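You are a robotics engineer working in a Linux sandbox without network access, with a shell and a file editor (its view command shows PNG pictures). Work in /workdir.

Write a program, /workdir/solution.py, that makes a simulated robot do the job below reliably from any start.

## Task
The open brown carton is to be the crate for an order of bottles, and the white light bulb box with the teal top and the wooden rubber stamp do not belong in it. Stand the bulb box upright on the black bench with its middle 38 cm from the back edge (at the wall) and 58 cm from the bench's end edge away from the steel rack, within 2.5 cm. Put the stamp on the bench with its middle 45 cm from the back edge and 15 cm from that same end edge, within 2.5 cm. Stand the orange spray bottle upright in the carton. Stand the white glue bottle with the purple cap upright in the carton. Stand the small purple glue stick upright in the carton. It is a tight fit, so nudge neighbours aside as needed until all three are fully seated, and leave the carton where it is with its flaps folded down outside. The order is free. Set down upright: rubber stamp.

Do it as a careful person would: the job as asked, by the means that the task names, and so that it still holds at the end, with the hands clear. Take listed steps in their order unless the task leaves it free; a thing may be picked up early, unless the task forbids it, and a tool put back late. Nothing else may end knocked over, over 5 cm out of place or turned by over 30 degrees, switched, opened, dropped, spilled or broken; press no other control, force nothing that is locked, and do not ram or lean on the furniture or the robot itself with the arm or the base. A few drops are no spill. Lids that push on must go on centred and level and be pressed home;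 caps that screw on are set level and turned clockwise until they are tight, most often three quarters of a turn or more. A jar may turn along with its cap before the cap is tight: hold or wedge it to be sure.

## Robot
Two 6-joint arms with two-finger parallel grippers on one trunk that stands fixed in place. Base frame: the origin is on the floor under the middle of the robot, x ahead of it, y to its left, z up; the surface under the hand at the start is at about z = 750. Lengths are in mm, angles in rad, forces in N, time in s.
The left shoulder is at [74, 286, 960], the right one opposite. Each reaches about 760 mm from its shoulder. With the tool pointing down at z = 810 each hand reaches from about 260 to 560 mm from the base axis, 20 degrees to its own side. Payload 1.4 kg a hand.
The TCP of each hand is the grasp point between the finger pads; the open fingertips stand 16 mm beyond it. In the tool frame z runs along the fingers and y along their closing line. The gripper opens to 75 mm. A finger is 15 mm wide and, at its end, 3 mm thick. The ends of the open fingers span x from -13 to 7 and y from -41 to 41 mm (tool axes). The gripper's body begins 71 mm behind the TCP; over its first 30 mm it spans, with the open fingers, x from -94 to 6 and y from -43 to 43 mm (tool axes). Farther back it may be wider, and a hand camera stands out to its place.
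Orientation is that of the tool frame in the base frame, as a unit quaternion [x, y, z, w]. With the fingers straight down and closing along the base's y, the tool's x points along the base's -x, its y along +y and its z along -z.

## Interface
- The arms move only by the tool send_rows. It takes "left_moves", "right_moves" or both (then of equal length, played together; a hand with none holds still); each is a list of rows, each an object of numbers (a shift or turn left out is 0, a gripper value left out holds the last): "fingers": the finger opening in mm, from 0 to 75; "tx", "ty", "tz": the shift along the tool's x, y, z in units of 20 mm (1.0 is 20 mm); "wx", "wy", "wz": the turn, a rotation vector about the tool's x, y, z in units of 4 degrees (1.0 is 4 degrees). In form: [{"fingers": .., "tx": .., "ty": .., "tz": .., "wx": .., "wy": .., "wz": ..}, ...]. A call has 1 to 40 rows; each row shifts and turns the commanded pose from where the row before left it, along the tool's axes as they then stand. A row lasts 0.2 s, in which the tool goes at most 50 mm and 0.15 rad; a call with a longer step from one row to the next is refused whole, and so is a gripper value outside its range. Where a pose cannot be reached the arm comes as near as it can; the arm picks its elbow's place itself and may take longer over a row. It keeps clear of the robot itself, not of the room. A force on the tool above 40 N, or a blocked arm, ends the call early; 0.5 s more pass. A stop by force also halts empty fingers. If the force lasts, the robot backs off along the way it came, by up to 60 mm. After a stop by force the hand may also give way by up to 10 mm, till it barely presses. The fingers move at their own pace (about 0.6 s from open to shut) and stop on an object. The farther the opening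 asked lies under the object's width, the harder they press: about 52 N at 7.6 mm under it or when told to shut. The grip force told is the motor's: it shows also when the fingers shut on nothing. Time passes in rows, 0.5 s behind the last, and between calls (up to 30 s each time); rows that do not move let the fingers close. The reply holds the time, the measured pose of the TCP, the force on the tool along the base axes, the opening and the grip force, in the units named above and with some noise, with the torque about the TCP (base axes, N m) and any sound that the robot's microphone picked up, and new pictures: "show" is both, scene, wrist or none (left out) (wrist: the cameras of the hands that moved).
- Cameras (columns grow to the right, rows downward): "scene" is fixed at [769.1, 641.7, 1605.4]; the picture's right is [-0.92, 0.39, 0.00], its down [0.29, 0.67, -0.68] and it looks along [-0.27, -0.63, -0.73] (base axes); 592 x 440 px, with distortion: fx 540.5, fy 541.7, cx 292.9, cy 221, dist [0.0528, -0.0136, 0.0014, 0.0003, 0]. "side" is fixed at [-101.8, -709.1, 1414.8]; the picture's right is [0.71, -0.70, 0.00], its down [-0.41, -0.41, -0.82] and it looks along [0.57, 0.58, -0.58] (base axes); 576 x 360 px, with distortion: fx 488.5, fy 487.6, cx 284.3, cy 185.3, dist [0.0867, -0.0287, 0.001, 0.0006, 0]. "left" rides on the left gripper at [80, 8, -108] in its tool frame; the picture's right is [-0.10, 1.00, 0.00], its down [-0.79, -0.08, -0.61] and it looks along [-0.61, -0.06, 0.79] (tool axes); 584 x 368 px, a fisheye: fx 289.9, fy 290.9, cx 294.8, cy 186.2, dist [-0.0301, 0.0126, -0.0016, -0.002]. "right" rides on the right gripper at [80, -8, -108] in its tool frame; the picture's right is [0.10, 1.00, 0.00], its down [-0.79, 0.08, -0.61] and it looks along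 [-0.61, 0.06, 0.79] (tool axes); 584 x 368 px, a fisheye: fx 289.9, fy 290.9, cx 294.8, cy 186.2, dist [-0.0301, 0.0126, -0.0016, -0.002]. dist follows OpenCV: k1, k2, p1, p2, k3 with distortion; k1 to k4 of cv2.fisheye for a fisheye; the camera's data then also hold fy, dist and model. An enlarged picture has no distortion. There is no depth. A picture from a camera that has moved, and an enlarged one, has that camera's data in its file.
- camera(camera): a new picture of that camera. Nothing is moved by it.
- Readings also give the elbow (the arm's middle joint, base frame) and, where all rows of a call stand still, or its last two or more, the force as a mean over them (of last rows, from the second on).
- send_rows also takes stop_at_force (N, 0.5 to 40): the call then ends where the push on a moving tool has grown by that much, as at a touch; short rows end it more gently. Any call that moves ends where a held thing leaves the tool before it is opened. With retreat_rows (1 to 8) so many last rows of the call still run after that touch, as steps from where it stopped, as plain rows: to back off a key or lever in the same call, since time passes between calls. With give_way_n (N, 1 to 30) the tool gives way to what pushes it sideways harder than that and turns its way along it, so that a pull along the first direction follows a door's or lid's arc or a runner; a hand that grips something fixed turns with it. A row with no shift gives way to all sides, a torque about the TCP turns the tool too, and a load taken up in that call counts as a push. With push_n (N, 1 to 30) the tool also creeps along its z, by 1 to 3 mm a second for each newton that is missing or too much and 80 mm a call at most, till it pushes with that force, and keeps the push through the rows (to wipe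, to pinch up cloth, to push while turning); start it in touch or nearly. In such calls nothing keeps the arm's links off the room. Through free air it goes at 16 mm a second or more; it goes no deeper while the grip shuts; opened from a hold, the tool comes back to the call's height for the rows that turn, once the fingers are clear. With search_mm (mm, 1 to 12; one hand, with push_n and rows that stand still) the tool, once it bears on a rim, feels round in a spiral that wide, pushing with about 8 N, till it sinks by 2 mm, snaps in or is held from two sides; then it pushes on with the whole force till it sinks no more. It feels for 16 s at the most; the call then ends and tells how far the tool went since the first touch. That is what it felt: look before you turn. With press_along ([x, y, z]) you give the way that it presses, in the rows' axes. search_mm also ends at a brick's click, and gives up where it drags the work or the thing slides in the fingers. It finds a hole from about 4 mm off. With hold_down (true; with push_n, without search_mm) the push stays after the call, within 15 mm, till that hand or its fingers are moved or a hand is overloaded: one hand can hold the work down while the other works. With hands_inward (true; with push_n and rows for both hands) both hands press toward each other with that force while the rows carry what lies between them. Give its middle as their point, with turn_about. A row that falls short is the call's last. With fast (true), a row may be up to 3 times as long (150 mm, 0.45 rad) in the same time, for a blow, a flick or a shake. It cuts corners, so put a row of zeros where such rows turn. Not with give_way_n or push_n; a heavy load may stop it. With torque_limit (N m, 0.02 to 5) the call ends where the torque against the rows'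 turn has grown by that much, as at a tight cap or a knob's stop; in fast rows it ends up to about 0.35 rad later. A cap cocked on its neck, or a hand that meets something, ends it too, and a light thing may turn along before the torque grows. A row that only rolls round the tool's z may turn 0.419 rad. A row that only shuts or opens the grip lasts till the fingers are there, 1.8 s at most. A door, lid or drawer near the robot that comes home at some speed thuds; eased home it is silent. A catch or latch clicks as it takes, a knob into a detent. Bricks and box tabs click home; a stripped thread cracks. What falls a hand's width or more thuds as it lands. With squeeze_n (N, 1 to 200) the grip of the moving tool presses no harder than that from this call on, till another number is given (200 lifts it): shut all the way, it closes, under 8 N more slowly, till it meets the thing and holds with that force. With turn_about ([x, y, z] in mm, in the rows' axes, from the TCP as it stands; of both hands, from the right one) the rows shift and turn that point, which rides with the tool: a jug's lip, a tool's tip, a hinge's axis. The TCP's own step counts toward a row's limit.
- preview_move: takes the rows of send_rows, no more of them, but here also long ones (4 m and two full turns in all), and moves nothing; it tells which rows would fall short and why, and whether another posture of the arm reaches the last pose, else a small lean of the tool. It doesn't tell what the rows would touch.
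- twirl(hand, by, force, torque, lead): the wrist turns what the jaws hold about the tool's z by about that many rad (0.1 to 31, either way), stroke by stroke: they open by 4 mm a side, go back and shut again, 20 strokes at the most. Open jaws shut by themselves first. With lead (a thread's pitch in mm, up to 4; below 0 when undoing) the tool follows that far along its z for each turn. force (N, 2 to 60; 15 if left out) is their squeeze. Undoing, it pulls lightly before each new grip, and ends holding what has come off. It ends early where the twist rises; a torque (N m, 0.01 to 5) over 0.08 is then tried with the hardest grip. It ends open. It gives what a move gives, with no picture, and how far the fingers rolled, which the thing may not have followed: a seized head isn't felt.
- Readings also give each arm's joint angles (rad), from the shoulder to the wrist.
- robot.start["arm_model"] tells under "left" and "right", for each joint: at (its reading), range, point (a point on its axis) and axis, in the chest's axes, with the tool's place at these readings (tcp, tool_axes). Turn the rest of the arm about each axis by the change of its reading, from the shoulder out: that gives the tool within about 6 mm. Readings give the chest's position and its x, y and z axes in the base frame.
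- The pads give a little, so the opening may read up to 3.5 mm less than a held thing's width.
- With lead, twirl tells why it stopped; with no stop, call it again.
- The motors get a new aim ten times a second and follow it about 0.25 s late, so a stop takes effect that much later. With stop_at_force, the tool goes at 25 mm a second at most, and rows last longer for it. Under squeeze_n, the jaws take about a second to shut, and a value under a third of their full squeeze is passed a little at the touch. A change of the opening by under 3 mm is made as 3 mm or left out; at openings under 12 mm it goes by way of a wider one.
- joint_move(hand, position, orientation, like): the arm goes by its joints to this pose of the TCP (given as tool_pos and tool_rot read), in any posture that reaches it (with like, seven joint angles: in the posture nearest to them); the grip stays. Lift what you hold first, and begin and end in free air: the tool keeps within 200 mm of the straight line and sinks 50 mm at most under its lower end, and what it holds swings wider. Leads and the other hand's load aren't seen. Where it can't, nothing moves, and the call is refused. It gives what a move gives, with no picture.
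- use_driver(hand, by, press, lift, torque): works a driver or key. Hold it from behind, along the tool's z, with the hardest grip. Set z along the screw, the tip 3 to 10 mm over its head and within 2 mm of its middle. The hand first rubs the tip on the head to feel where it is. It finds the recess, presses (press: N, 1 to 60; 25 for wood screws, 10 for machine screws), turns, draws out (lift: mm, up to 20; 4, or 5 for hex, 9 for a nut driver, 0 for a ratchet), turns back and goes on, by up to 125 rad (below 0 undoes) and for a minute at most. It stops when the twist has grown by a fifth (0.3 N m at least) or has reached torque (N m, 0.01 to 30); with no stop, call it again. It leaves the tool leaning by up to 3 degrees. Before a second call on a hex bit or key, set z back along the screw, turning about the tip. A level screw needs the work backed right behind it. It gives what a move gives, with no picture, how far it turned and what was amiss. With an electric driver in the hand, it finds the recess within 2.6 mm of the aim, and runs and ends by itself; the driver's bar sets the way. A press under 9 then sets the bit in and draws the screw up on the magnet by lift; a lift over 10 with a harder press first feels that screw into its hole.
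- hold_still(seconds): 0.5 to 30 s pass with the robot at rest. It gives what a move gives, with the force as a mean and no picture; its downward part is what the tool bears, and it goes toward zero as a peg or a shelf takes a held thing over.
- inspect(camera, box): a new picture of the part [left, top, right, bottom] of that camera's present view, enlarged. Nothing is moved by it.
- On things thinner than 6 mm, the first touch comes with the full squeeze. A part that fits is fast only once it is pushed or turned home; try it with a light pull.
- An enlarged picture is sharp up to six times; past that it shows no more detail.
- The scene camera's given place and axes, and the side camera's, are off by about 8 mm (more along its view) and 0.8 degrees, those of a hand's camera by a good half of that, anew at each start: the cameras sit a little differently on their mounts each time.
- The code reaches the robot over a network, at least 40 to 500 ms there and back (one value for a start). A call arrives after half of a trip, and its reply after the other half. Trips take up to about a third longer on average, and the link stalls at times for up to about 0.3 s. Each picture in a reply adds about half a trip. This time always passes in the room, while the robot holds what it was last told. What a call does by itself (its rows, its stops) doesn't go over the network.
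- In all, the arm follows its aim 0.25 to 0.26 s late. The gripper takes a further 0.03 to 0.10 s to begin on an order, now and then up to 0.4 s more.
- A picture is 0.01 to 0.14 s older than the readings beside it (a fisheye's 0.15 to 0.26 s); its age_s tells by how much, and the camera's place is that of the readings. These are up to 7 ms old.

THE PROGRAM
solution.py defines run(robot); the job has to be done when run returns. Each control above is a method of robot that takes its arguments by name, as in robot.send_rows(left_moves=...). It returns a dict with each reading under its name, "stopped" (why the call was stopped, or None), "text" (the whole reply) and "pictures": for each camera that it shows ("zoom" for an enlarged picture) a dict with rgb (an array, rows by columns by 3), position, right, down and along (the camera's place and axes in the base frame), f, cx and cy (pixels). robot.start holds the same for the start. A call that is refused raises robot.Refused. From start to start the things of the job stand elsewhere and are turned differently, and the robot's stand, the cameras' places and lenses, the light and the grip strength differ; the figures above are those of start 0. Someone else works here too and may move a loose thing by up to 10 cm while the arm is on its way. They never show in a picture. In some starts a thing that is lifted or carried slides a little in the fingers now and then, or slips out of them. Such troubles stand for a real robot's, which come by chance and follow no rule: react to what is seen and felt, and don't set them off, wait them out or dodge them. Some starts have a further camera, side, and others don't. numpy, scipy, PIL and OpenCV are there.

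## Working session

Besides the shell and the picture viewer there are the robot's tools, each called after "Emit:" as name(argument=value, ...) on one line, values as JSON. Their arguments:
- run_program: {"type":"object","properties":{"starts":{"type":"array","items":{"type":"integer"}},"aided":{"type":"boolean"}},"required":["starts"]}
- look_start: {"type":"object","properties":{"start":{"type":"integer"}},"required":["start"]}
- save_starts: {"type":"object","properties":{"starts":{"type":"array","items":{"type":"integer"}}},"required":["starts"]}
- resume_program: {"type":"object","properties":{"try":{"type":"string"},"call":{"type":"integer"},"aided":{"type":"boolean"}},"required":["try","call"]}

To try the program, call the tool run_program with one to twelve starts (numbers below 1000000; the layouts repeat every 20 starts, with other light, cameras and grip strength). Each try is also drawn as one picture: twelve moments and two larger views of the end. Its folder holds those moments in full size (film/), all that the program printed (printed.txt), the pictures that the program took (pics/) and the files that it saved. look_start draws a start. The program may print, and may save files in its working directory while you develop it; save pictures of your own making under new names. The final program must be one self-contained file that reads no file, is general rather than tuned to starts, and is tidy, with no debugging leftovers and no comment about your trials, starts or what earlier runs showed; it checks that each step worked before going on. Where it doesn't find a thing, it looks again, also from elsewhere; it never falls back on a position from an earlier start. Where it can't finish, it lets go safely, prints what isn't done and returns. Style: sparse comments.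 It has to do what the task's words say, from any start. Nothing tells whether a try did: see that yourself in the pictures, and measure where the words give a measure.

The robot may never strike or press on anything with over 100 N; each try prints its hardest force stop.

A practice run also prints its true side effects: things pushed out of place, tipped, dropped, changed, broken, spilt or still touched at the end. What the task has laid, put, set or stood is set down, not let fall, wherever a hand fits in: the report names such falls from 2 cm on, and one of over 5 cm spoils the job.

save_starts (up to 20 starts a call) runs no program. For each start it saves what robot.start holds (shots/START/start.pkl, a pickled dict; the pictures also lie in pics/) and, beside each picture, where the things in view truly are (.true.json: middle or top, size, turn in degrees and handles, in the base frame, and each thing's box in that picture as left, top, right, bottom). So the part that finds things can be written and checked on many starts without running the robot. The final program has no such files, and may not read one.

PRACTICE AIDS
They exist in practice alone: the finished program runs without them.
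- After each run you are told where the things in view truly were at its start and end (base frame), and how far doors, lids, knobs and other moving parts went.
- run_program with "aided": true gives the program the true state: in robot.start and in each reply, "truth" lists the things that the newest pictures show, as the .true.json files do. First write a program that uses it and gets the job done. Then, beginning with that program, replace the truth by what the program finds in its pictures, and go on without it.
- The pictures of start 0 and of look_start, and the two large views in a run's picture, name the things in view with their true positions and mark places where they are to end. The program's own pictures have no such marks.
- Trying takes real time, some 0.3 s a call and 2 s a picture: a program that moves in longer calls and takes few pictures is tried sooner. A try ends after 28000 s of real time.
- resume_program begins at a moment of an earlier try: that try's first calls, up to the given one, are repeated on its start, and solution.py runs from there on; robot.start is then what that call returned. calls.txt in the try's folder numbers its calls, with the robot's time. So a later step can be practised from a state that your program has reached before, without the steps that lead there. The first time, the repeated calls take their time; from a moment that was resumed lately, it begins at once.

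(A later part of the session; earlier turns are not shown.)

Emit:
run_program(starts=[1004,1026,1049,1078,1099,1107,1133,1142,1172,1180,1215,1228])

```text
start 1004: the program ran to its end; ended at 526 s after 295 calls; force stops 0; side effects: none; picture: runs/016_start1004/film.png
truly, at the start (base frame, mm): light bulb box middle [452.0, -28.0, 808.0], turned -90.0 degrees; black bench top top [760.0, -10.0, 750.0], turned -90.0 degrees; rubber stamp middle [501.0, 21.0, 792.0], turned -90.0 degrees; small spray bottle middle [453.0, 244.0, 862.0], turned 71.0 degrees; glue bottle middle [357.0, -296.0, 837.0], turned 138.0 degrees; glue stick middle [568.0, -132.0, 798.0], turned 86.0 degrees; small spray bottle trigger middle [443.0, 215.0, 930.0], turned to -0.0 degrees (shut 0.0, open 20.0); order carton front flap middle [414.0, -66.0, 843.0], turned to 255.0 degrees (shut 0.0, open 125.0); order carton left flap middle [439.0, 41.0, 846.0], turned to 255.0 degrees (shut 0.0, open 125.0); order carton right flap middle [521.0, -41.0, 846.0], turned to 255.0 degrees (shut 0.0, open 125.0); order carton middle [480.0, 0.0, 810.0], turned -45.0 degrees; order carton back flap middle [546.0, 66.0, 843.0], turned to 255.0 degrees (shut 0.0, open 125.0)
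truly, at the end (base frame, mm): light bulb box middle [672.0, -180.0, 805.0], turned -164.0 degrees; black bench top top [760.0, -10.0, 750.0], turned -90.0 degrees; rubber stamp middle [603.0, 248.0, 789.0], turned -92.0 degrees; small spray bottle middle [457.0, -32.0, 866.0], turned 89.0 degrees; glue bottle middle [512.0, 31.0, 841.0], turned 166.0 degrees; glue stick middle [509.0, -15.0, 802.0], turned 88.0 degrees; small spray bottle trigger middle [457.0, -62.0, 934.0], turned to -0.0 degrees (shut 0.0, open 20.0); order carton front flap middle [414.0, -66.0, 843.0], turned to 255.0 degrees (shut 0.0, open 125.0)
truly, parts that move: small spray bottle trigger turns from 0 (shut) to 20 (open) degrees: -0 at the start, -0 to -0 on the way, -0 at the end; order carton front flap turns from 0 (shut) to 125 (open) degrees: 255 at the start, 255 to 255 on the way, 255 at the end; order carton left flap turns from 0 (shut) to 125 (open) degrees: 255 at the start, 255 to 255 on the way, 255 at the end; order carton right flap turns from 0 (shut) to 125 (open) degrees: 255 at the start, 255 to 255 on the way, 255 at the end; order carton back flap turns from 0 (shut) to 125 (open) degrees: 255 at the start, 255 to 255 on the way, 255 at the end; tape dispenser hub spring slides from 0 (shut) to 3 (open) mm: 1.1 at the start, 1.1 to 1.1 on the way, 1.1 at the end; tape dispenser guard turns from 10 (shut) to 80 (open) degrees: 0 at the start, 0 to 0 on the way, 0 at the end
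All done.

start 1026: the program ran to its end; ended at 584 s after 338 calls; force stops 0; side effects: none; picture: runs/016_start1026/film.png
truly, at the start (base frame, mm): light bulb box middle [452.0, 22.0, 808.0], turned -90.0 degrees; black bench top top [760.0, 40.0, 750.0], turned -90.0 degrees; rubber stamp middle [501.0, 71.0, 792.0], turned -90.0 degrees; small spray bottle middle [417.0, 294.0, 862.0], turned -84.0 degrees; glue bottle middle [341.0, -243.0, 837.0], turned 177.0 degrees; glue stick middle [684.0, -242.0, 798.0], turned -90.0 degrees; order carton left flap middle [439.0, 91.0, 846.0], turned to 255.0 degrees (shut 0.0, open 125.0); order carton front flap middle [414.0, -16.0, 843.0], turned to 255.0 degrees (shut 0.0, open 125.0); small spray bottle trigger middle [414.0, 325.0, 930.0], turned to -0.0 degrees (shut 0.0, open 20.0); order carton middle [480.0, 50.0, 810.0], turned -45.0 degrees; order carton right flap middle [521.0, 9.0, 846.0], turned to 255.0 degrees (shut 0.0, open 125.0); order carton back flap middle [546.0, 116.0, 843.0], turned to 255.0 degrees (shut 0.0, open 125.0)
truly, at the end (base frame, mm): light bulb box middle [669.0, -133.0, 805.0], turned -75.0 degrees; black bench top top [760.0, 40.0, 750.0], turned -90.0 degrees; rubber stamp middle [598.0, 298.0, 789.0], turned -75.0 degrees; small spray bottle middle [513.0, 80.0, 866.0], turned -180.0 degrees; glue bottle middle [448.0, 16.0, 841.0], turned 121.0 degrees; glue stick middle [493.0, 28.0, 802.0], turned -115.0 degrees; order carton left flap middle [439.0, 90.0, 846.0], turned to 255.0 degrees (shut 0.0, open 125.0); small spray bottle trigger middle [544.0, 80.0, 934.0], turned to -0.0 degrees (shut 0.0, open 20.0)
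truly, parts that move: order carton left flap turns from 0 (shut) to 125 (open) degrees: 255 at the start, 255 to 255 on the way, 255 at the end; order carton front flap turns from 0 (shut) to 125 (open) degrees: 255 at the start, 255 to 255 on the way, 255 at the end; small spray bottle trigger turns from 0 (shut) to 20 (open) degrees: -0 at the start, -0 to -0 on the way, -0 at the end; order carton right flap turns from 0 (shut) to 125 (open) degrees: 255 at the start, 255 to 255 on the way, 255 at the end; order carton back flap turns from 0 (shut) to 125 (open) degrees: 255 at the start, 255 to 255 on the way, 255 at the end; tape dispenser hub spring slides from 0 (shut) to 3 (open) mm: 1.1 at the start, 1.1 to 1.1 on the way, 1.1 at the end; tape dispenser guard turns from 10 (shut) to 80 (open) degrees: 0 at the start, 0 to 0 on the way, 0 at the end
All done.

start 1049: the program ran to its end; ended at 645 s after 387 calls; force stops 0; side effects: none; picture: runs/016_start1049/film.png
truly, at the start (base frame, mm): light bulb box middle [502.0, -78.0, 808.0], turned -90.0 degrees; black bench top top [810.0, -60.0, 750.0], turned -90.0 degrees; rubber stamp middle [551.0, -29.0, 792.0], turned -90.0 degrees; small spray bottle middle [457.0, 148.0, 862.0], turned -66.0 degrees; glue bottle middle [426.0, -308.0, 837.0], turned 144.0 degrees; glue stick middle [743.0, -291.0, 798.0], turned -148.0 degrees; small spray bottle trigger middle [444.0, 176.0, 930.0], turned to -0.0 degrees (shut 0.0, open 20.0); order carton front flap middle [464.0, -116.0, 843.0], turned to 255.0 degrees (shut 0.0, open 125.0); order carton left flap middle [489.0, -9.0, 846.0], turned to 255.0 degrees (shut 0.0, open 125.0); order carton right flap middle [571.0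, -91.0, 846.0], turned to 255.0 degrees (shut 0.0, open 125.0); order carton middle [530.0, -50.0, 810.0], turned -45.0 degrees; order carton back flap middle [596.0, 16.0, 843.0], turned to 255.0 degrees (shut 0.0, open 125.0)
truly, at the end (base frame, mm): light bulb box middle [721.0, -230.0, 805.0], turned -164.0 degrees; black bench top top [810.0, -60.0, 750.0], turned -90.0 degrees; rubber stamp middle [652.0, 198.0, 789.0], turned -61.0 degrees; small spray bottle middle [495.0, -76.0, 866.0], turned -45.0 degrees; glue bottle middle [556.0, -13.0, 841.0], turned -180.0 degrees; glue stick middle [556.0, -59.0, 802.0], turned 139.0 degrees; order carton front flap middle [464.0, -116.0, 843.0], turned to 255.0 degrees (shut 0.0, open 125.0); small spray bottle trigger middle [473.0, -54.0, 934.0], turned to -0.0 degrees (shut 0.0, open 20.0)
truly, parts that move: small spray bottle trigger turns from 0 (shut) to 20 (open) degrees: -0 at the start, -0 to -0 on the way, -0 at the end; order carton front flap turns from 0 (shut) to 125 (open) degrees: 255 at the start, 255 to 255 on the way, 255 at the end; order carton left flap turns from 0 (shut) to 125 (open) degrees: 255 at the start, 255 to 255 on the way, 255 at the end; order carton right flap turns from 0 (shut) to 125 (open) degrees: 255 at the start, 255 to 255 on the way, 255 at the end; order carton back flap turns from 0 (shut) to 125 (open) degrees: 255 at the start, 255 to 255 on the way, 255 at the end; tape dispenser hub spring slides from 0 (shut) to 3 (open) mm: 1.1 at the start, 1.1 to 1.1 on the way, 1.1 at the end; tape dispenser guard turns from 10 (shut) to 80 (open) degrees: 0 at the start, 0 to 0 on the way, 0 at the end
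All done.

start 1078: the program ran to its end; ended at 578 s after 383 calls; force stops 0; side effects: none; picture: runs/016_start1078/film.png
truly, at the start (base frame, mm): light bulb box middle [502.0, -28.0, 808.0], turned -90.0 degrees; black bench top top [810.0, -10.0, 750.0], turned -90.0 degrees; rubber stamp middle [551.0, 21.0, 792.0], turned -90.0 degrees; small spray bottle middle [361.0, 273.0, 862.0], turned -116.0 degrees; glue bottle middle [504.0, -284.0, 837.0], turned -177.0 degrees; glue stick middle [572.0, -143.0, 798.0], turned -20.0 degrees; small spray bottle trigger middle [374.0, 300.0, 930.0], turned to -0.0 degrees (shut 0.0, open 20.0); order carton left flap middle [489.0, 41.0, 846.0], turned to 255.0 degrees (shut 0.0, open 125.0); order carton front flap middle [464.0, -66.0, 843.0], turned to 255.0 degrees (shut 0.0, open 125.0); order carton middle [530.0, 0.0, 810.0], turned -45.0 degrees; order carton back flap middle [596.0, 66.0, 843.0], turned to 255.0 degrees (shut 0.0, open 125.0); order carton right flap middle [571.0, -41.0, 846.0], turned to 255.0 degrees (shut 0.0, open 125.0)
truly, at the end (base frame, mm): light bulb box middle [727.0, -174.0, 805.0], turned -164.0 degrees; black bench top top [810.0, -10.0, 750.0], turned -90.0 degrees; rubber stamp middle [652.0, 254.0, 789.0], turned 30.0 degrees; small spray bottle middle [510.0, -38.0, 866.0], turned 120.0 degrees; glue bottle middle [560.0, 35.0, 841.0], turned 164.0 degrees; glue stick middle [552.0, -13.0, 802.0], turned -80.0 degrees; small spray bottle trigger middle [525.0, -65.0, 934.0], turned to -0.0 degrees (shut 0.0, open 20.0); order carton front flap middle [464.0, -66.0, 843.0], turned to 255.0 degrees (shut 0.0, open 125.0)
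truly, parts that move: small spray bottle trigger turns from 0 (shut) to 20 (open) degrees: -0 at the start, -0 to -0 on the way, -0 at the end; order carton left flap turns from 0 (shut) to 125 (open) degrees: 255 at the start, 255 to 255 on the way, 255 at the end; order carton front flap turns from 0 (shut) to 125 (open) degrees: 255 at the start, 255 to 255 on the way, 255 at the end; order carton back flap turns from 0 (shut) to 125 (open) degrees: 255 at the start, 255 to 255 on the way, 255 at the end; order carton right flap turns from 0 (shut) to 125 (open) degrees: 255 at the start, 255 to 255 on the way, 255 at the end; tape dispenser hub spring slides from 0 (shut) to 3 (open) mm: 1.1 at the start, 1.1 to 1.1 on the way, 1.1 at the end; top bench pedestal drawer slides from 0 (shut) to 335 (open) mm: 0 at the start, 0 to 0 on the way, 0 at the end; tape dispenser guard turns from 10 (shut) to 80 (open) degrees: 0 at the start, 0 to 0 on the way, 0 at the end
All done.

start 1099: the program ran to its end; ended at 701 s after 397 calls; force stops 0; side effects: none; picture: runs/016_start1099/film.png
truly, at the start (base frame, mm): light bulb box middle [502.0, 22.0, 808.0], turned -90.0 degrees; black bench top top [810.0, 40.0, 750.0], turned -90.0 degrees; rubber stamp middle [551.0, 71.0, 792.0], turned -90.0 degrees; small spray bottle middle [517.0, 360.0, 862.0], turned -161.0 degrees; glue bottle middle [424.0, -238.0, 837.0], turned -98.0 degrees; glue stick middle [643.0, -154.0, 798.0], turned -168.0 degrees; order carton front flap middle [464.0, -16.0, 843.0], turned to 255.0 degrees (shut 0.0, open 125.0); order carton left flap middle [489.0, 91.0, 846.0], turned to 255.0 degrees (shut 0.0, open 125.0); order carton right flap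 middle [571.0, 9.0, 846.0], turned to 255.0 degrees (shut 0.0, open 125.0); order carton middle [530.0, 50.0, 810.0], turned -45.0 degrees; order carton back flap middle [596.0, 116.0, 843.0], turned to 255.0 degrees (shut 0.0, open 125.0); small spray bottle trigger middle [546.0, 370.0, 930.0], turned to -0.0 degrees (shut 0.0, open 20.0)
truly, at the end (base frame, mm): light bulb box middle [719.0, -131.0, 805.0], turned -165.0 degrees; black bench top top [810.0, 40.0, 750.0], turned -90.0 degrees; rubber stamp middle [647.0, 299.0, 789.0], turned -30.0 degrees; small spray bottle middle [566.0, 73.0, 866.0], turned 180.0 degrees; glue bottle middle [496.0, 20.0, 841.0], turned -59.0 degrees; glue stick middle [542.0, 22.0, 802.0], turned 138.0 degrees; order carton left flap middle [489.0, 91.0, 846.0], turned to 255.0 degrees (shut 0.0, open 125.0)
truly, parts that move: order carton front flap turns from 0 (shut) to 125 (open) degrees: 255 at the start, 255 to 255 on the way, 255 at the end; order carton left flap turns from 0 (shut) to 125 (open) degrees: 255 at the start, 255 to 255 on the way, 255 at the end; order carton right flap turns from 0 (shut) to 125 (open) degrees: 255 at the start, 255 to 255 on the way, 255 at the end; order carton back flap turns from 0 (shut) to 125 (open) degrees: 255 at the start, 255 to 255 on the way, 255 at the end; small spray bottle trigger turns from 0 (shut) to 20 (open) degrees: -0 at the start, -0 to -0 on the way, -0 at the end; tape dispenser hub spring slides from 0 (shut) to 3 (open) mm: 1.1 at the start, 1.1 to 1.1 on the way, 1.1 at the end; tape dispenser guard turns from 10 (shut) to 80 (open) degrees: 0 at the start, 0 to 0 on the way, 0 at the end; tape dispenser roller turns from 0 (shut) to 360 (open)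 degrees: -0 at the start, -0 to -0 on the way, -0 at the end
All done.

start 1107: the program ran to its end; ended at 613 s after 411 calls; force stops 0; side effects: none; picture: runs/016_start1107/film.png
truly, at the start (base frame, mm): light bulb box middle [452.0, 72.0, 808.0], turned -90.0 degrees; black bench top top [760.0, 90.0, 750.0], turned -90.0 degrees; rubber stamp middle [501.0, 121.0, 792.0], turned -90.0 degrees; small spray bottle middle [362.0, 348.0, 862.0], turned -9.0 degrees; glue bottle middle [381.0, -179.0, 837.0], turned -104.0 degrees; glue stick middle [663.0, -271.0, 798.0], turned -69.0 degrees; order carton left flap middle [439.0, 141.0, 846.0], turned to 255.0 degrees (shut 0.0, open 125.0); small spray bottle trigger middle [331.0, 353.0, 930.0], turned to -0.0 degrees (shut 0.0, open 20.0); order carton front flap middle [414.0, 34.0, 843.0], turned to 255.0 degrees (shut 0.0, open 125.0); order carton middle [480.0, 100.0, 810.0], turned -45.0 degrees; order carton right flap middle [521.0, 59.0, 846.0], turned to 255.0 degrees (shut 0.0, open 125.0); order carton back flap middle [546.0, 166.0, 843.0], turned to 255.0 degrees (shut 0.0, open 125.0)
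truly, at the end (base frame, mm): light bulb box middle [670.0, -79.0, 805.0], turned -150.0 degrees; black bench top top [760.0, 90.0, 750.0], turned -90.0 degrees; rubber stamp middle [607.0, 352.0, 789.0], turned -44.0 degrees; small spray bottle middle [450.0, 81.0, 866.0], turned -75.0 degrees; glue bottle middle [516.0, 133.0, 841.0], turned -31.0 degrees; glue stick middle [508.0, 85.0, 802.0], turned 10.0 degrees; small spray bottle trigger middle [442.0, 110.0, 934.0], turned to -0.0 degrees (shut 0.0, open 20.0); order carton left flap middle [439.0, 141.0, 846.0], turned to 255.0 degrees (shut 0.0, open 125.0); order carton back flap middle [546.0, 166.0, 843.0], turned to 255.0 degrees (shut 0.0, open 125.0)
truly, parts that move: order carton left flap turns from 0 (shut) to 125 (open) degrees: 255 at the start, 255 to 255 on the way, 255 at the end; small spray bottle trigger turns from 0 (shut) to 20 (open) degrees: -0 at the start, -0 to -0 on the way, -0 at the end; order carton front flap turns from 0 (shut) to 125 (open) degrees: 255 at the start, 255 to 255 on the way, 255 at the end; order carton right flap turns from 0 (shut) to 125 (open) degrees: 255 at the start, 255 to 255 on the way, 255 at the end; order carton back flap turns from 0 (shut) to 125 (open) degrees: 255 at the start, 255 to 255 on the way, 255 at the end; tape dispenser hub spring slides from 0 (shut) to 3 (open) mm: 1.1 at the start, 1.1 to 1.1 on the way, 1.1 at the end; tape dispenser guard turns from 10 (shut) to 80 (open) degrees: 0 at the start, 0 to 0 on the way, 0 at the end; tape dispenser roller turns from 0 (shut) to 360 (open) degrees: -0 at the start, -0 to -0 on the way, -0 at the end
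Trouble: stopped in row 8 (left hand): the held thing left the tool; the commanded pose is now the measured one.
All done.

start 1133: the program ran to its end; ended at 546 s after 349 calls; force stops 0; side effects: none; picture: runs/016_start1133/film.png
truly, at the start (base frame, mm): light bulb box middle [452.0, -128.0, 808.0], turned -90.0 degrees; black bench top top [760.0, -110.0, 750.0], turned -90.0 degrees; rubber stamp middle [501.0, -79.0, 792.0], turned -90.0 degrees; small spray bottle middle [462.0, 205.0, 862.0], turned -78.0 degrees; glue bottle middle [412.0, -248.0, 837.0], turned 5.0 degrees; glue stick middle [607.0, -471.0, 798.0], turned 83.0 degrees; order carton front flap middle [414.0, -166.0, 843.0], turned to 255.0 degrees (shut 0.0, open 125.0); order carton left flap middle [439.0, -59.0, 846.0], turned to 255.0 degrees (shut 0.0, open 125.0); small spray bottle trigger middle [456.0, 235.0, 930.0], turned to -0.0 degrees (shut 0.0, open 20.0); order carton right flap middle [521.0, -141.0, 846.0], turned to 255.0 degrees (shut 0.0, open 125.0); order carton middle [480.0, -100.0, 810.0], turned -45.0 degrees; order carton back flap middle [546.0, -34.0, 843.0], turned to 255.0 degrees (shut 0.0, open 125.0)
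truly, at the end (base frame, mm): light bulb box middle [670.0, -279.0, 805.0], turned 89.0 degrees; black bench top top [760.0, -110.0, 750.0], turned -90.0 degrees; rubber stamp middle [602.0, 153.0, 789.0], turned -15.0 degrees; small spray bottle middle [504.0, -73.0, 866.0], turned -16.0 degrees; glue bottle middle [443.0, -120.0, 841.0], turned 75.0 degrees; glue stick middle [489.0, -126.0, 802.0], turned 67.0 degrees; order carton front flap middle [414.0, -166.0, 843.0], turned to 255.0 degrees (shut 0.0, open 125.0); small spray bottle trigger middle [475.0, -65.0, 934.0], turned to -0.0 degrees (shut 0.0, open 20.0); order carton right flap middle [521.0, -142.0, 846.0], turned to 255.0 degrees (shut 0.0, open 125.0); order carton left flap middle [439.0, -59.0, 846.0], turned to 255.0 degrees (shut 0.0, open 125.0)
truly, parts that move: order carton front flap turns from 0 (shut) to 125 (open) degrees: 255 at the start, 255 to 255 on the way, 255 at the end; order carton left flap turns from 0 (shut) to 125 (open) degrees: 255 at the start, 255 to 255 on the way, 255 at the end; small spray bottle trigger turns from 0 (shut) to 20 (open) degrees: -0 at the start, -0 to -0 on the way, -0 at the end; order carton right flap turns from 0 (shut) to 125 (open) degrees: 255 at the start, 255 to 255 on the way, 255 at the end; order carton back flap turns from 0 (shut) to 125 (open) degrees: 255 at the start, 255 to 255 on the way, 255 at the end; tape dispenser hub spring slides from 0 (shut) to 3 (open) mm: 1.1 at the start, 1.1 to 1.1 on the way, 1.1 at the end; tape dispenser guard turns from 10 (shut) to 80 (open) degrees: 0 at the start, 0 to 0 on the way, 0 at the end; tape dispenser roller turns from 0 (shut) to 360 (open) degrees: -0 at the start, -0 to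 -0 on the way, -0 at the end
All done.

start 1142: the program ran to its end; ended at 701 s after 391 calls; force stops 0; side effects: none; picture: runs/016_start1142/film.png
truly, at the start (base frame, mm): light bulb box middle [452.0, 72.0, 808.0], turned -90.0 degrees; black bench top top [760.0, 90.0, 750.0], turned -90.0 degrees; rubber stamp middle [501.0, 121.0, 792.0], turned -90.0 degrees; small spray bottle middle [468.0, 282.0, 862.0], turned -149.0 degrees; glue bottle middle [382.0, -69.0, 837.0], turned 169.0 degrees; glue stick middle [669.0, -224.0, 798.0], turned 158.0 degrees; order carton front flap middle [414.0, 34.0, 843.0], turned to 255.0 degrees (shut 0.0, open 125.0); order carton left flap middle [439.0, 141.0, 846.0], turned to 255.0 degrees (shut 0.0, open 125.0); small spray bottle trigger middle [494.0, 298.0, 930.0], turned to -0.0 degrees (shut 0.0, open 20.0); order carton right flap middle [521.0, 59.0, 846.0], turned to 255.0 degrees (shut 0.0, open 125.0); order carton middle [480.0, 100.0, 810.0], turned -45.0 degrees; order carton back flap middle [546.0, 166.0, 843.0], turned to 255.0 degrees (shut 0.0, open 125.0); sponge middle [590.0, -365.0, 766.0]
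truly, at the end (base frame, mm): light bulb box middle [672.0, -78.0, 805.0], turned -31.0 degrees; black bench top top [760.0, 90.0, 750.0], turned -90.0 degrees; rubber stamp middle [600.0, 352.0, 789.0], turned -61.0 degrees; small spray bottle middle [461.0, 70.0, 866.0], turned 165.0 degrees; glue bottle middle [522.0, 132.0, 841.0], turned 136.0 degrees; glue stick middle [471.0, 122.0, 802.0], turned 150.0 degrees; order carton left flap middle [439.0, 141.0, 846.0], turned to 255.0 degrees (shut 0.0, open 125.0); small spray bottle trigger middle [491.0, 62.0, 934.0], turned to -0.0 degrees (shut 0.0, open 20.0); order carton back flap middle [546.0, 166.0, 843.0], turned to 255.0 degrees (shut 0.0, open 125.0); order carton front flap middle [415.0, 34.0, 843.0], turned to 255.0 degrees (shut 0.0, open 125.0)
truly, parts that move: order carton front flap turns from 0 (shut) to 125 (open) degrees: 255 at the start, 255 to 255 on the way, 255 at the end; order carton left flap turns from 0 (shut) to 125 (open) degrees: 255 at the start, 255 to 255 on the way, 255 at the end; small spray bottle trigger turns from 0 (shut) to 20 (open) degrees: -0 at the start, -0 to -0 on the way, -0 at the end; order carton right flap turns from 0 (shut) to 125 (open) degrees: 255 at the start, 255 to 255 on the way, 255 at the end; order carton back flap turns from 0 (shut) to 125 (open) degrees: 255 at the start, 255 to 255 on the way, 255 at the end; tape dispenser hub spring slides from 0 (shut) to 3 (open) mm: 1.1 at the start, 1.1 to 1.1 on the way, 1.1 at the end; tape dispenser guard turns from 10 (shut) to 80 (open) degrees: 0 at the start, 0 to 0 on the way, 0 at the end
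All done.

start 1172: the program ran to its end; ended at 475 s after 304 calls; force stops 0; side effects: none; picture: runs/016_start1172/film.png
truly, at the start (base frame, mm): light bulb box middle [402.0, -78.0, 808.0], turned -90.0 degrees; black bench top top [710.0, -60.0, 750.0], turned -90.0 degrees; rubber stamp middle [451.0, -29.0, 792.0], turned -90.0 degrees; small spray bottle middle [323.0, 241.0, 862.0], turned -103.0 degrees; order carton top [430.0, -50.0, 754.0], turned -45.0 degrees; glue bottle middle [434.0, -415.0, 837.0], turned -42.0 degrees; glue stick middle [510.0, -432.0, 798.0], turned -125.0 degrees; order carton front flap middle [364.0, -116.0, 843.0], turned to 255.0 degrees (shut 0.0, open 125.0); order carton left flap middle [389.0, -9.0, 846.0], turned to 255.0 degrees (shut 0.0, open 125.0); small spray bottle trigger middle [330.0, 271.0, 930.0], turned to -0.0 degrees (shut 0.0, open 20.0); order carton right flap middle [471.0, -91.0, 846.0], turned to 255.0 degrees (shut 0.0, open 125.0); order carton back flap middle [496.0, 16.0, 843.0], turned to 255.0 degrees (shut 0.0, open 125.0); order carton middle [430.0, -50.0, 810.0], turned -45.0 degrees; sponge middle [540.0, -515.0, 766.0]
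truly, at the end (base frame, mm): light bulb box middle [614.0, -231.0, 805.0], turned -75.0 degrees; black bench top top [710.0, -60.0, 750.0], turned -90.0 degrees; rubber stamp middle [549.0, 201.0, 789.0], turned -60.0 degrees; small spray bottle middle [406.0, -68.0, 866.0], turned -91.0 degrees; glue bottle middle [462.0, -20.0, 841.0], turned -15.0 degrees; glue stick middle [455.0, -64.0, 802.0], turned -77.0 degrees; order carton front flap middle [364.0, -116.0, 843.0], turned to 255.0 degrees (shut 0.0, open 125.0); small spray bottle trigger middle [407.0, -38.0, 934.0], turned to -0.0 degrees (shut 0.0, open 20.0); order carton right flap middle [471.0, -91.0, 846.0], turned to 255.0 degrees (shut 0.0, open 125.0); order carton left flap middle [389.0, -9.0, 846.0], turned to 255.0 degrees (shut 0.0, open 125.0)
truly, parts that move: order carton front flap turns from 0 (shut) to 125 (open) degrees: 255 at the start, 255 to 255 on the way, 255 at the end; order carton left flap turns from 0 (shut) to 125 (open) degrees: 255 at the start, 255 to 255 on the way, 255 at the end; small spray bottle trigger turns from 0 (shut) to 20 (open) degrees: -0 at the start, -0 to -0 on the way, -0 at the end; order carton right flap turns from 0 (shut) to 125 (open) degrees: 255 at the start, 255 to 255 on the way, 255 at the end; order carton back flap turns from 0 (shut) to 125 (open) degrees: 255 at the start, 255 to 255 on the way, 255 at the end; tape dispenser hub spring slides from 0 (shut) to 3 (open) mm: 1.1 at the start, 1.1 to 1.1 on the way, 1.1 at the end; tape dispenser guard turns from 10 (shut) to 80 (open) degrees: 0 at the start, 0 to 0 on the way, 0 at the end
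All done.

start 1180: the program ran to its end; ended at 515 s after 293 calls; force stops 0; side effects: none; picture: runs/016_start1180/film.png
truly, at the start (base frame, mm): light bulb box middle [352.0, -78.0, 808.0], turned -90.0 degrees; black bench top top [660.0, -60.0, 750.0], turned -90.0 degrees; rubber stamp middle [401.0, -29.0, 792.0], turned -90.0 degrees; small spray bottle middle [260.0, 199.0, 862.0], turned 48.0 degrees; glue bottle middle [315.0, -369.0, 837.0], turned 179.0 degrees; glue stick middle [435.0, -395.0, 798.0], turned -2.0 degrees; small spray bottle trigger middle [240.0, 176.0, 930.0], turned to -0.0 degrees (shut 0.0, open 20.0); order carton left flap middle [339.0, -9.0, 846.0], turned to 255.0 degrees (shut 0.0, open 125.0); order carton front flap middle [314.0, -116.0, 843.0], turned to 255.0 degrees (shut 0.0, open 125.0); order carton back flap middle [446.0, 16.0, 843.0], turned to 255.0 degrees (shut 0.0, open 125.0); order carton middle [380.0, -50.0, 810.0], turned -45.0 degrees; order carton right flap middle [421.0, -91.0, 846.0], turned to 255.0 degrees (shut 0.0, open 125.0); sponge middle [490.0, -515.0, 766.0]
truly, at the end (base frame, mm): light bulb box middle [567.0, -227.0, 805.0], turned -180.0 degrees; black bench top top [660.0, -60.0, 750.0], turned -90.0 degrees; rubber stamp middle [503.0, 201.0, 789.0], turned -91.0 degrees; small spray bottle middle [397.0, -23.0, 866.0], turned 0.0 degrees; glue bottle middle [345.0, -87.0, 841.0], turned -45.0 degrees; glue stick middle [393.0, -72.0, 802.0], turned 43.0 degrees; order carton front flap middle [314.0, -116.0, 843.0], turned to 255.0 degrees (shut 0.0, open 125.0); small spray bottle trigger middle [367.0, -23.0, 934.0], turned to -0.0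 degrees (shut 0.0, open 20.0); order carton right flap middle [421.0, -91.0, 846.0], turned to 255.0 degrees (shut 0.0, open 125.0); sponge middle [490.0, -515.0, 766.0]; order carton left flap middle [339.0, -9.0, 846.0], turned to 255.0 degrees (shut 0.0, open 125.0); order carton middle [380.0, -50.0, 810.0], turned -45.0 degrees
truly, parts that move: small spray bottle trigger turns from 0 (shut) to 20 (open) degrees: -0 at the start, -0 to -0 on the way, -0 at the end; order carton left flap turns from 0 (shut) to 125 (open) degrees: 255 at the start, 255 to 255 on the way, 255 at the end; order carton front flap turns from 0 (shut) to 125 (open) degrees: 255 at the start, 255 to 255 on the way, 255 at the end; order carton back flap turns from 0 (shut) to 125 (open) degrees: 255 at the start, 255 to 255 on the way, 255 at the end; order carton right flap turns from 0 (shut) to 125 (open) degrees: 255 at the start, 255 to 255 on the way, 255 at the end; tape dispenser hub spring slides from 0 (shut) to 3 (open) mm: 1.1 at the start, 1.1 to 1.1 on the way, 1.1 at the end; tape dispenser guard turns from 10 (shut) to 80 (open) degrees: 0 at the start, 0 to 0 on the way, 0 at the end; tape dispenser roller turns from 0 (shut) to 360 (open) degrees: -0 at the start, -0 to -0 on the way, -0 at the end
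All done.

start 1215: the program ran to its end; ended at 531 s after 297 calls; force stops 0; side effects: none; picture: runs/016_start1215/film.png
truly, at the start (base frame, mm): light bulb box middle [302.0, -78.0, 808.0], turned -90.0 degrees; black bench top top [610.0, -60.0, 750.0], turned -90.0 degrees; rubber stamp middle [351.0, -29.0, 792.0], turned -90.0 degrees; small spray bottle middle [263.0, 175.0, 862.0], turned 173.0 degrees; glue bottle middle [268.0, -330.0, 837.0], turned 112.0 degrees; glue stick middle [400.0, -206.0, 798.0], turned -157.0 degrees; small spray bottle trigger middle [294.0, 172.0, 930.0], turned to -0.0 degrees (shut 0.0, open 20.0); order carton left flap middle [289.0, -9.0, 846.0], turned to 255.0 degrees (shut 0.0, open 125.0); order carton front flap middle [264.0, -116.0, 843.0], turned to 255.0 degrees (shut 0.0, open 125.0); order carton back flap middle [396.0, 16.0, 843.0], turned to 255.0 degrees (shut 0.0, open 125.0); order carton right flap middle [371.0, -91.0, 846.0], turned to 255.0 degrees (shut 0.0, open 125.0); order carton middle [330.0, -50.0, 810.0], turned -45.0 degrees; sponge middle [440.0, -515.0, 766.0]
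truly, at the end (base frame, mm): light bulb box middle [520.0, -227.0, 805.0], turned -180.0 degrees; black bench top top [610.0, -60.0, 750.0], turned -90.0 degrees; rubber stamp middle [451.0, 201.0, 789.0], turned -75.0 degrees; small spray bottle middle [303.0, -88.0, 866.0], turned 105.0 degrees; glue bottle middle [364.0, -16.0, 841.0], turned 150.0 degrees; glue stick middle [353.0, -63.0, 802.0], turned -24.0 degrees; small spray bottle trigger middle [311.0, -118.0, 934.0], turned to -0.0 degrees (shut 0.0, open 20.0); order carton front flap middle [264.0, -116.0, 843.0], turned to 255.0 degrees (shut 0.0, open 125.0); order carton right flap middle [371.0, -91.0, 846.0], turned to 255.0 degrees (shut 0.0, open 125.0); sponge middle [440.0, -515.0, 766.0]; order carton left flap middle [289.0, -9.0, 846.0], turned to 255.0 degrees (shut 0.0, open 125.0); order carton middle [330.0, -50.0, 810.0], turned -45.0 degrees; order carton back flap middle [396.0, 16.0, 843.0], turned to 255.0 degrees (shut 0.0, open 125.0)
truly, parts that move: small spray bottle trigger turns from 0 (shut) to 20 (open) degrees: -0 at the start, -0 to -0 on the way, -0 at the end; order carton left flap turns from 0 (shut) to 125 (open) degrees: 255 at the start, 255 to 255 on the way, 255 at the end; order carton front flap turns from 0 (shut) to 125 (open) degrees: 255 at the start, 255 to 255 on the way, 255 at the end; order carton back flap turns from 0 (shut) to 125 (open) degrees: 255 at the start, 255 to 255 on the way, 255 at the end; order carton right flap turns from 0 (shut) to 125 (open) degrees: 255 at the start, 255 to 255 on the way, 255 at the end; tape dispenser hub spring slides from 0 (shut) to 3 (open) mm: 1.1 at the start, 1.1 to 1.1 on the way, 1.1 at the end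; tape dispenser guard turns from 10 (shut) to 80 (open) degrees: 0 at the start, 0 to 0 on the way, 0 at the end
All done.

start 1228: the program ran to its end; ended at 788 s after 397 calls; force stops 0; side effects: none; picture: runs/016_start1228/film.png
truly, at the start (base frame, mm): light bulb box middle [452.0, 22.0, 808.0], turned -90.0 degrees; black bench top top [760.0, 40.0, 750.0], turned -90.0 degrees; rubber stamp middle [501.0, 71.0, 792.0], turned -90.0 degrees; small spray bottle middle [456.0, 366.0, 862.0], turned -21.0 degrees; glue bottle middle [391.0, -281.0, 837.0], turned 23.0 degrees; glue stick middle [553.0, -337.0, 798.0], turned -167.0 degrees; order carton left flap middle [439.0, 91.0, 846.0], turned to 255.0 degrees (shut 0.0, open 125.0); order carton front flap middle [414.0, -16.0, 843.0], turned to 255.0 degrees (shut 0.0, open 125.0); order carton middle [480.0, 50.0, 810.0], turned -45.0 degrees; order carton right flap middle [521.0, 9.0, 846.0], turned to 255.0 degrees (shut 0.0, open 125.0); order carton back flap middle [546.0, 116.0, 843.0], turned to 255.0 degrees (shut 0.0, open 125.0); small spray bottle trigger middle [427.0, 377.0, 930.0], turned to -0.0 degrees (shut 0.0, open 20.0)
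truly, at the end (base frame, mm): light bulb box middle [671.0, -125.0, 805.0], turned -75.0 degrees; black bench top top [760.0, 40.0, 750.0], turned -90.0 degrees; rubber stamp middle [601.0, 303.0, 789.0], turned -30.0 degrees; small spray bottle middle [500.0, 81.0, 866.0], turned -15.0 degrees; glue bottle middle [444.0, 20.0, 841.0], turned 121.0 degrees; glue stick middle [494.0, 26.0, 802.0], turned 137.0 degrees; small spray bottle trigger middle [470.0, 89.0, 934.0], turned to -0.0 degrees (shut 0.0, open 20.0); order carton left flap middle [439.0, 91.0, 846.0], turned to 255.0 degrees (shut 0.0, open 125.0); order carton back flap middle [546.0, 116.0, 843.0], turned to 255.0 degrees (shut 0.0, open 125.0)
truly, parts that move: order carton left flap turns from 0 (shut) to 125 (open) degrees: 255 at the start, 255 to 255 on the way, 255 at the end; order carton front flap turns from 0 (shut) to 125 (open) degrees: 255 at the start, 255 to 255 on the way, 255 at the end; order carton right flap turns from 0 (shut) to 125 (open) degrees: 255 at the start, 255 to 255 on the way, 255 at the end; order carton back flap turns from 0 (shut) to 125 (open) degrees: 255 at the start, 255 to 255 on the way, 255 at the end; small spray bottle trigger turns from 0 (shut) to 20 (open) degrees: -0 at the start, -0 to -0 on the way, -0 at the end; tape dispenser hub spring slides from 0 (shut) to 3 (open) mm: 1.1 at the start, 1.1 to 1.1 on the way, 1.1 at the end; tape dispenser guard turns from 10 (shut) to 80 (open) degrees: 0 at the start, 0 to 0 on the way, 0 at the end
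All done.
```

View /workdir/runs/016_start1107/film.png

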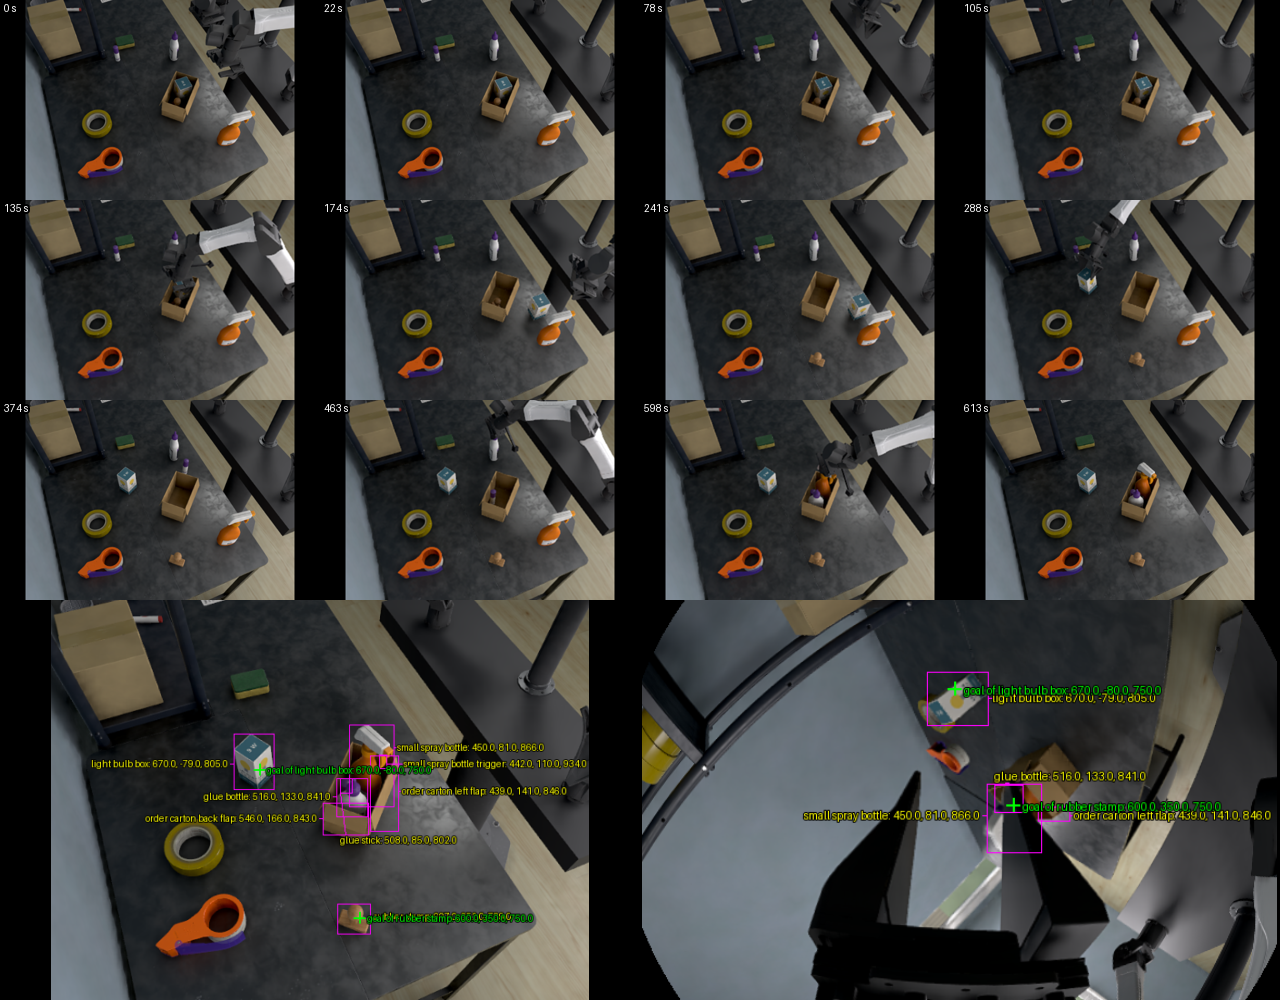

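```bash
cd /workdir && cp solution.py dev/final_v5.py && ls runs/016_start1107 && cat runs/016_start1107/printed.txt
```

```text
calls.txt
film
film.png
pics
printed.txt
solution.py
Trouble: stopped in row 8 (left hand): the held thing left the tool; the commanded pose is now the measured one.
All done.
```

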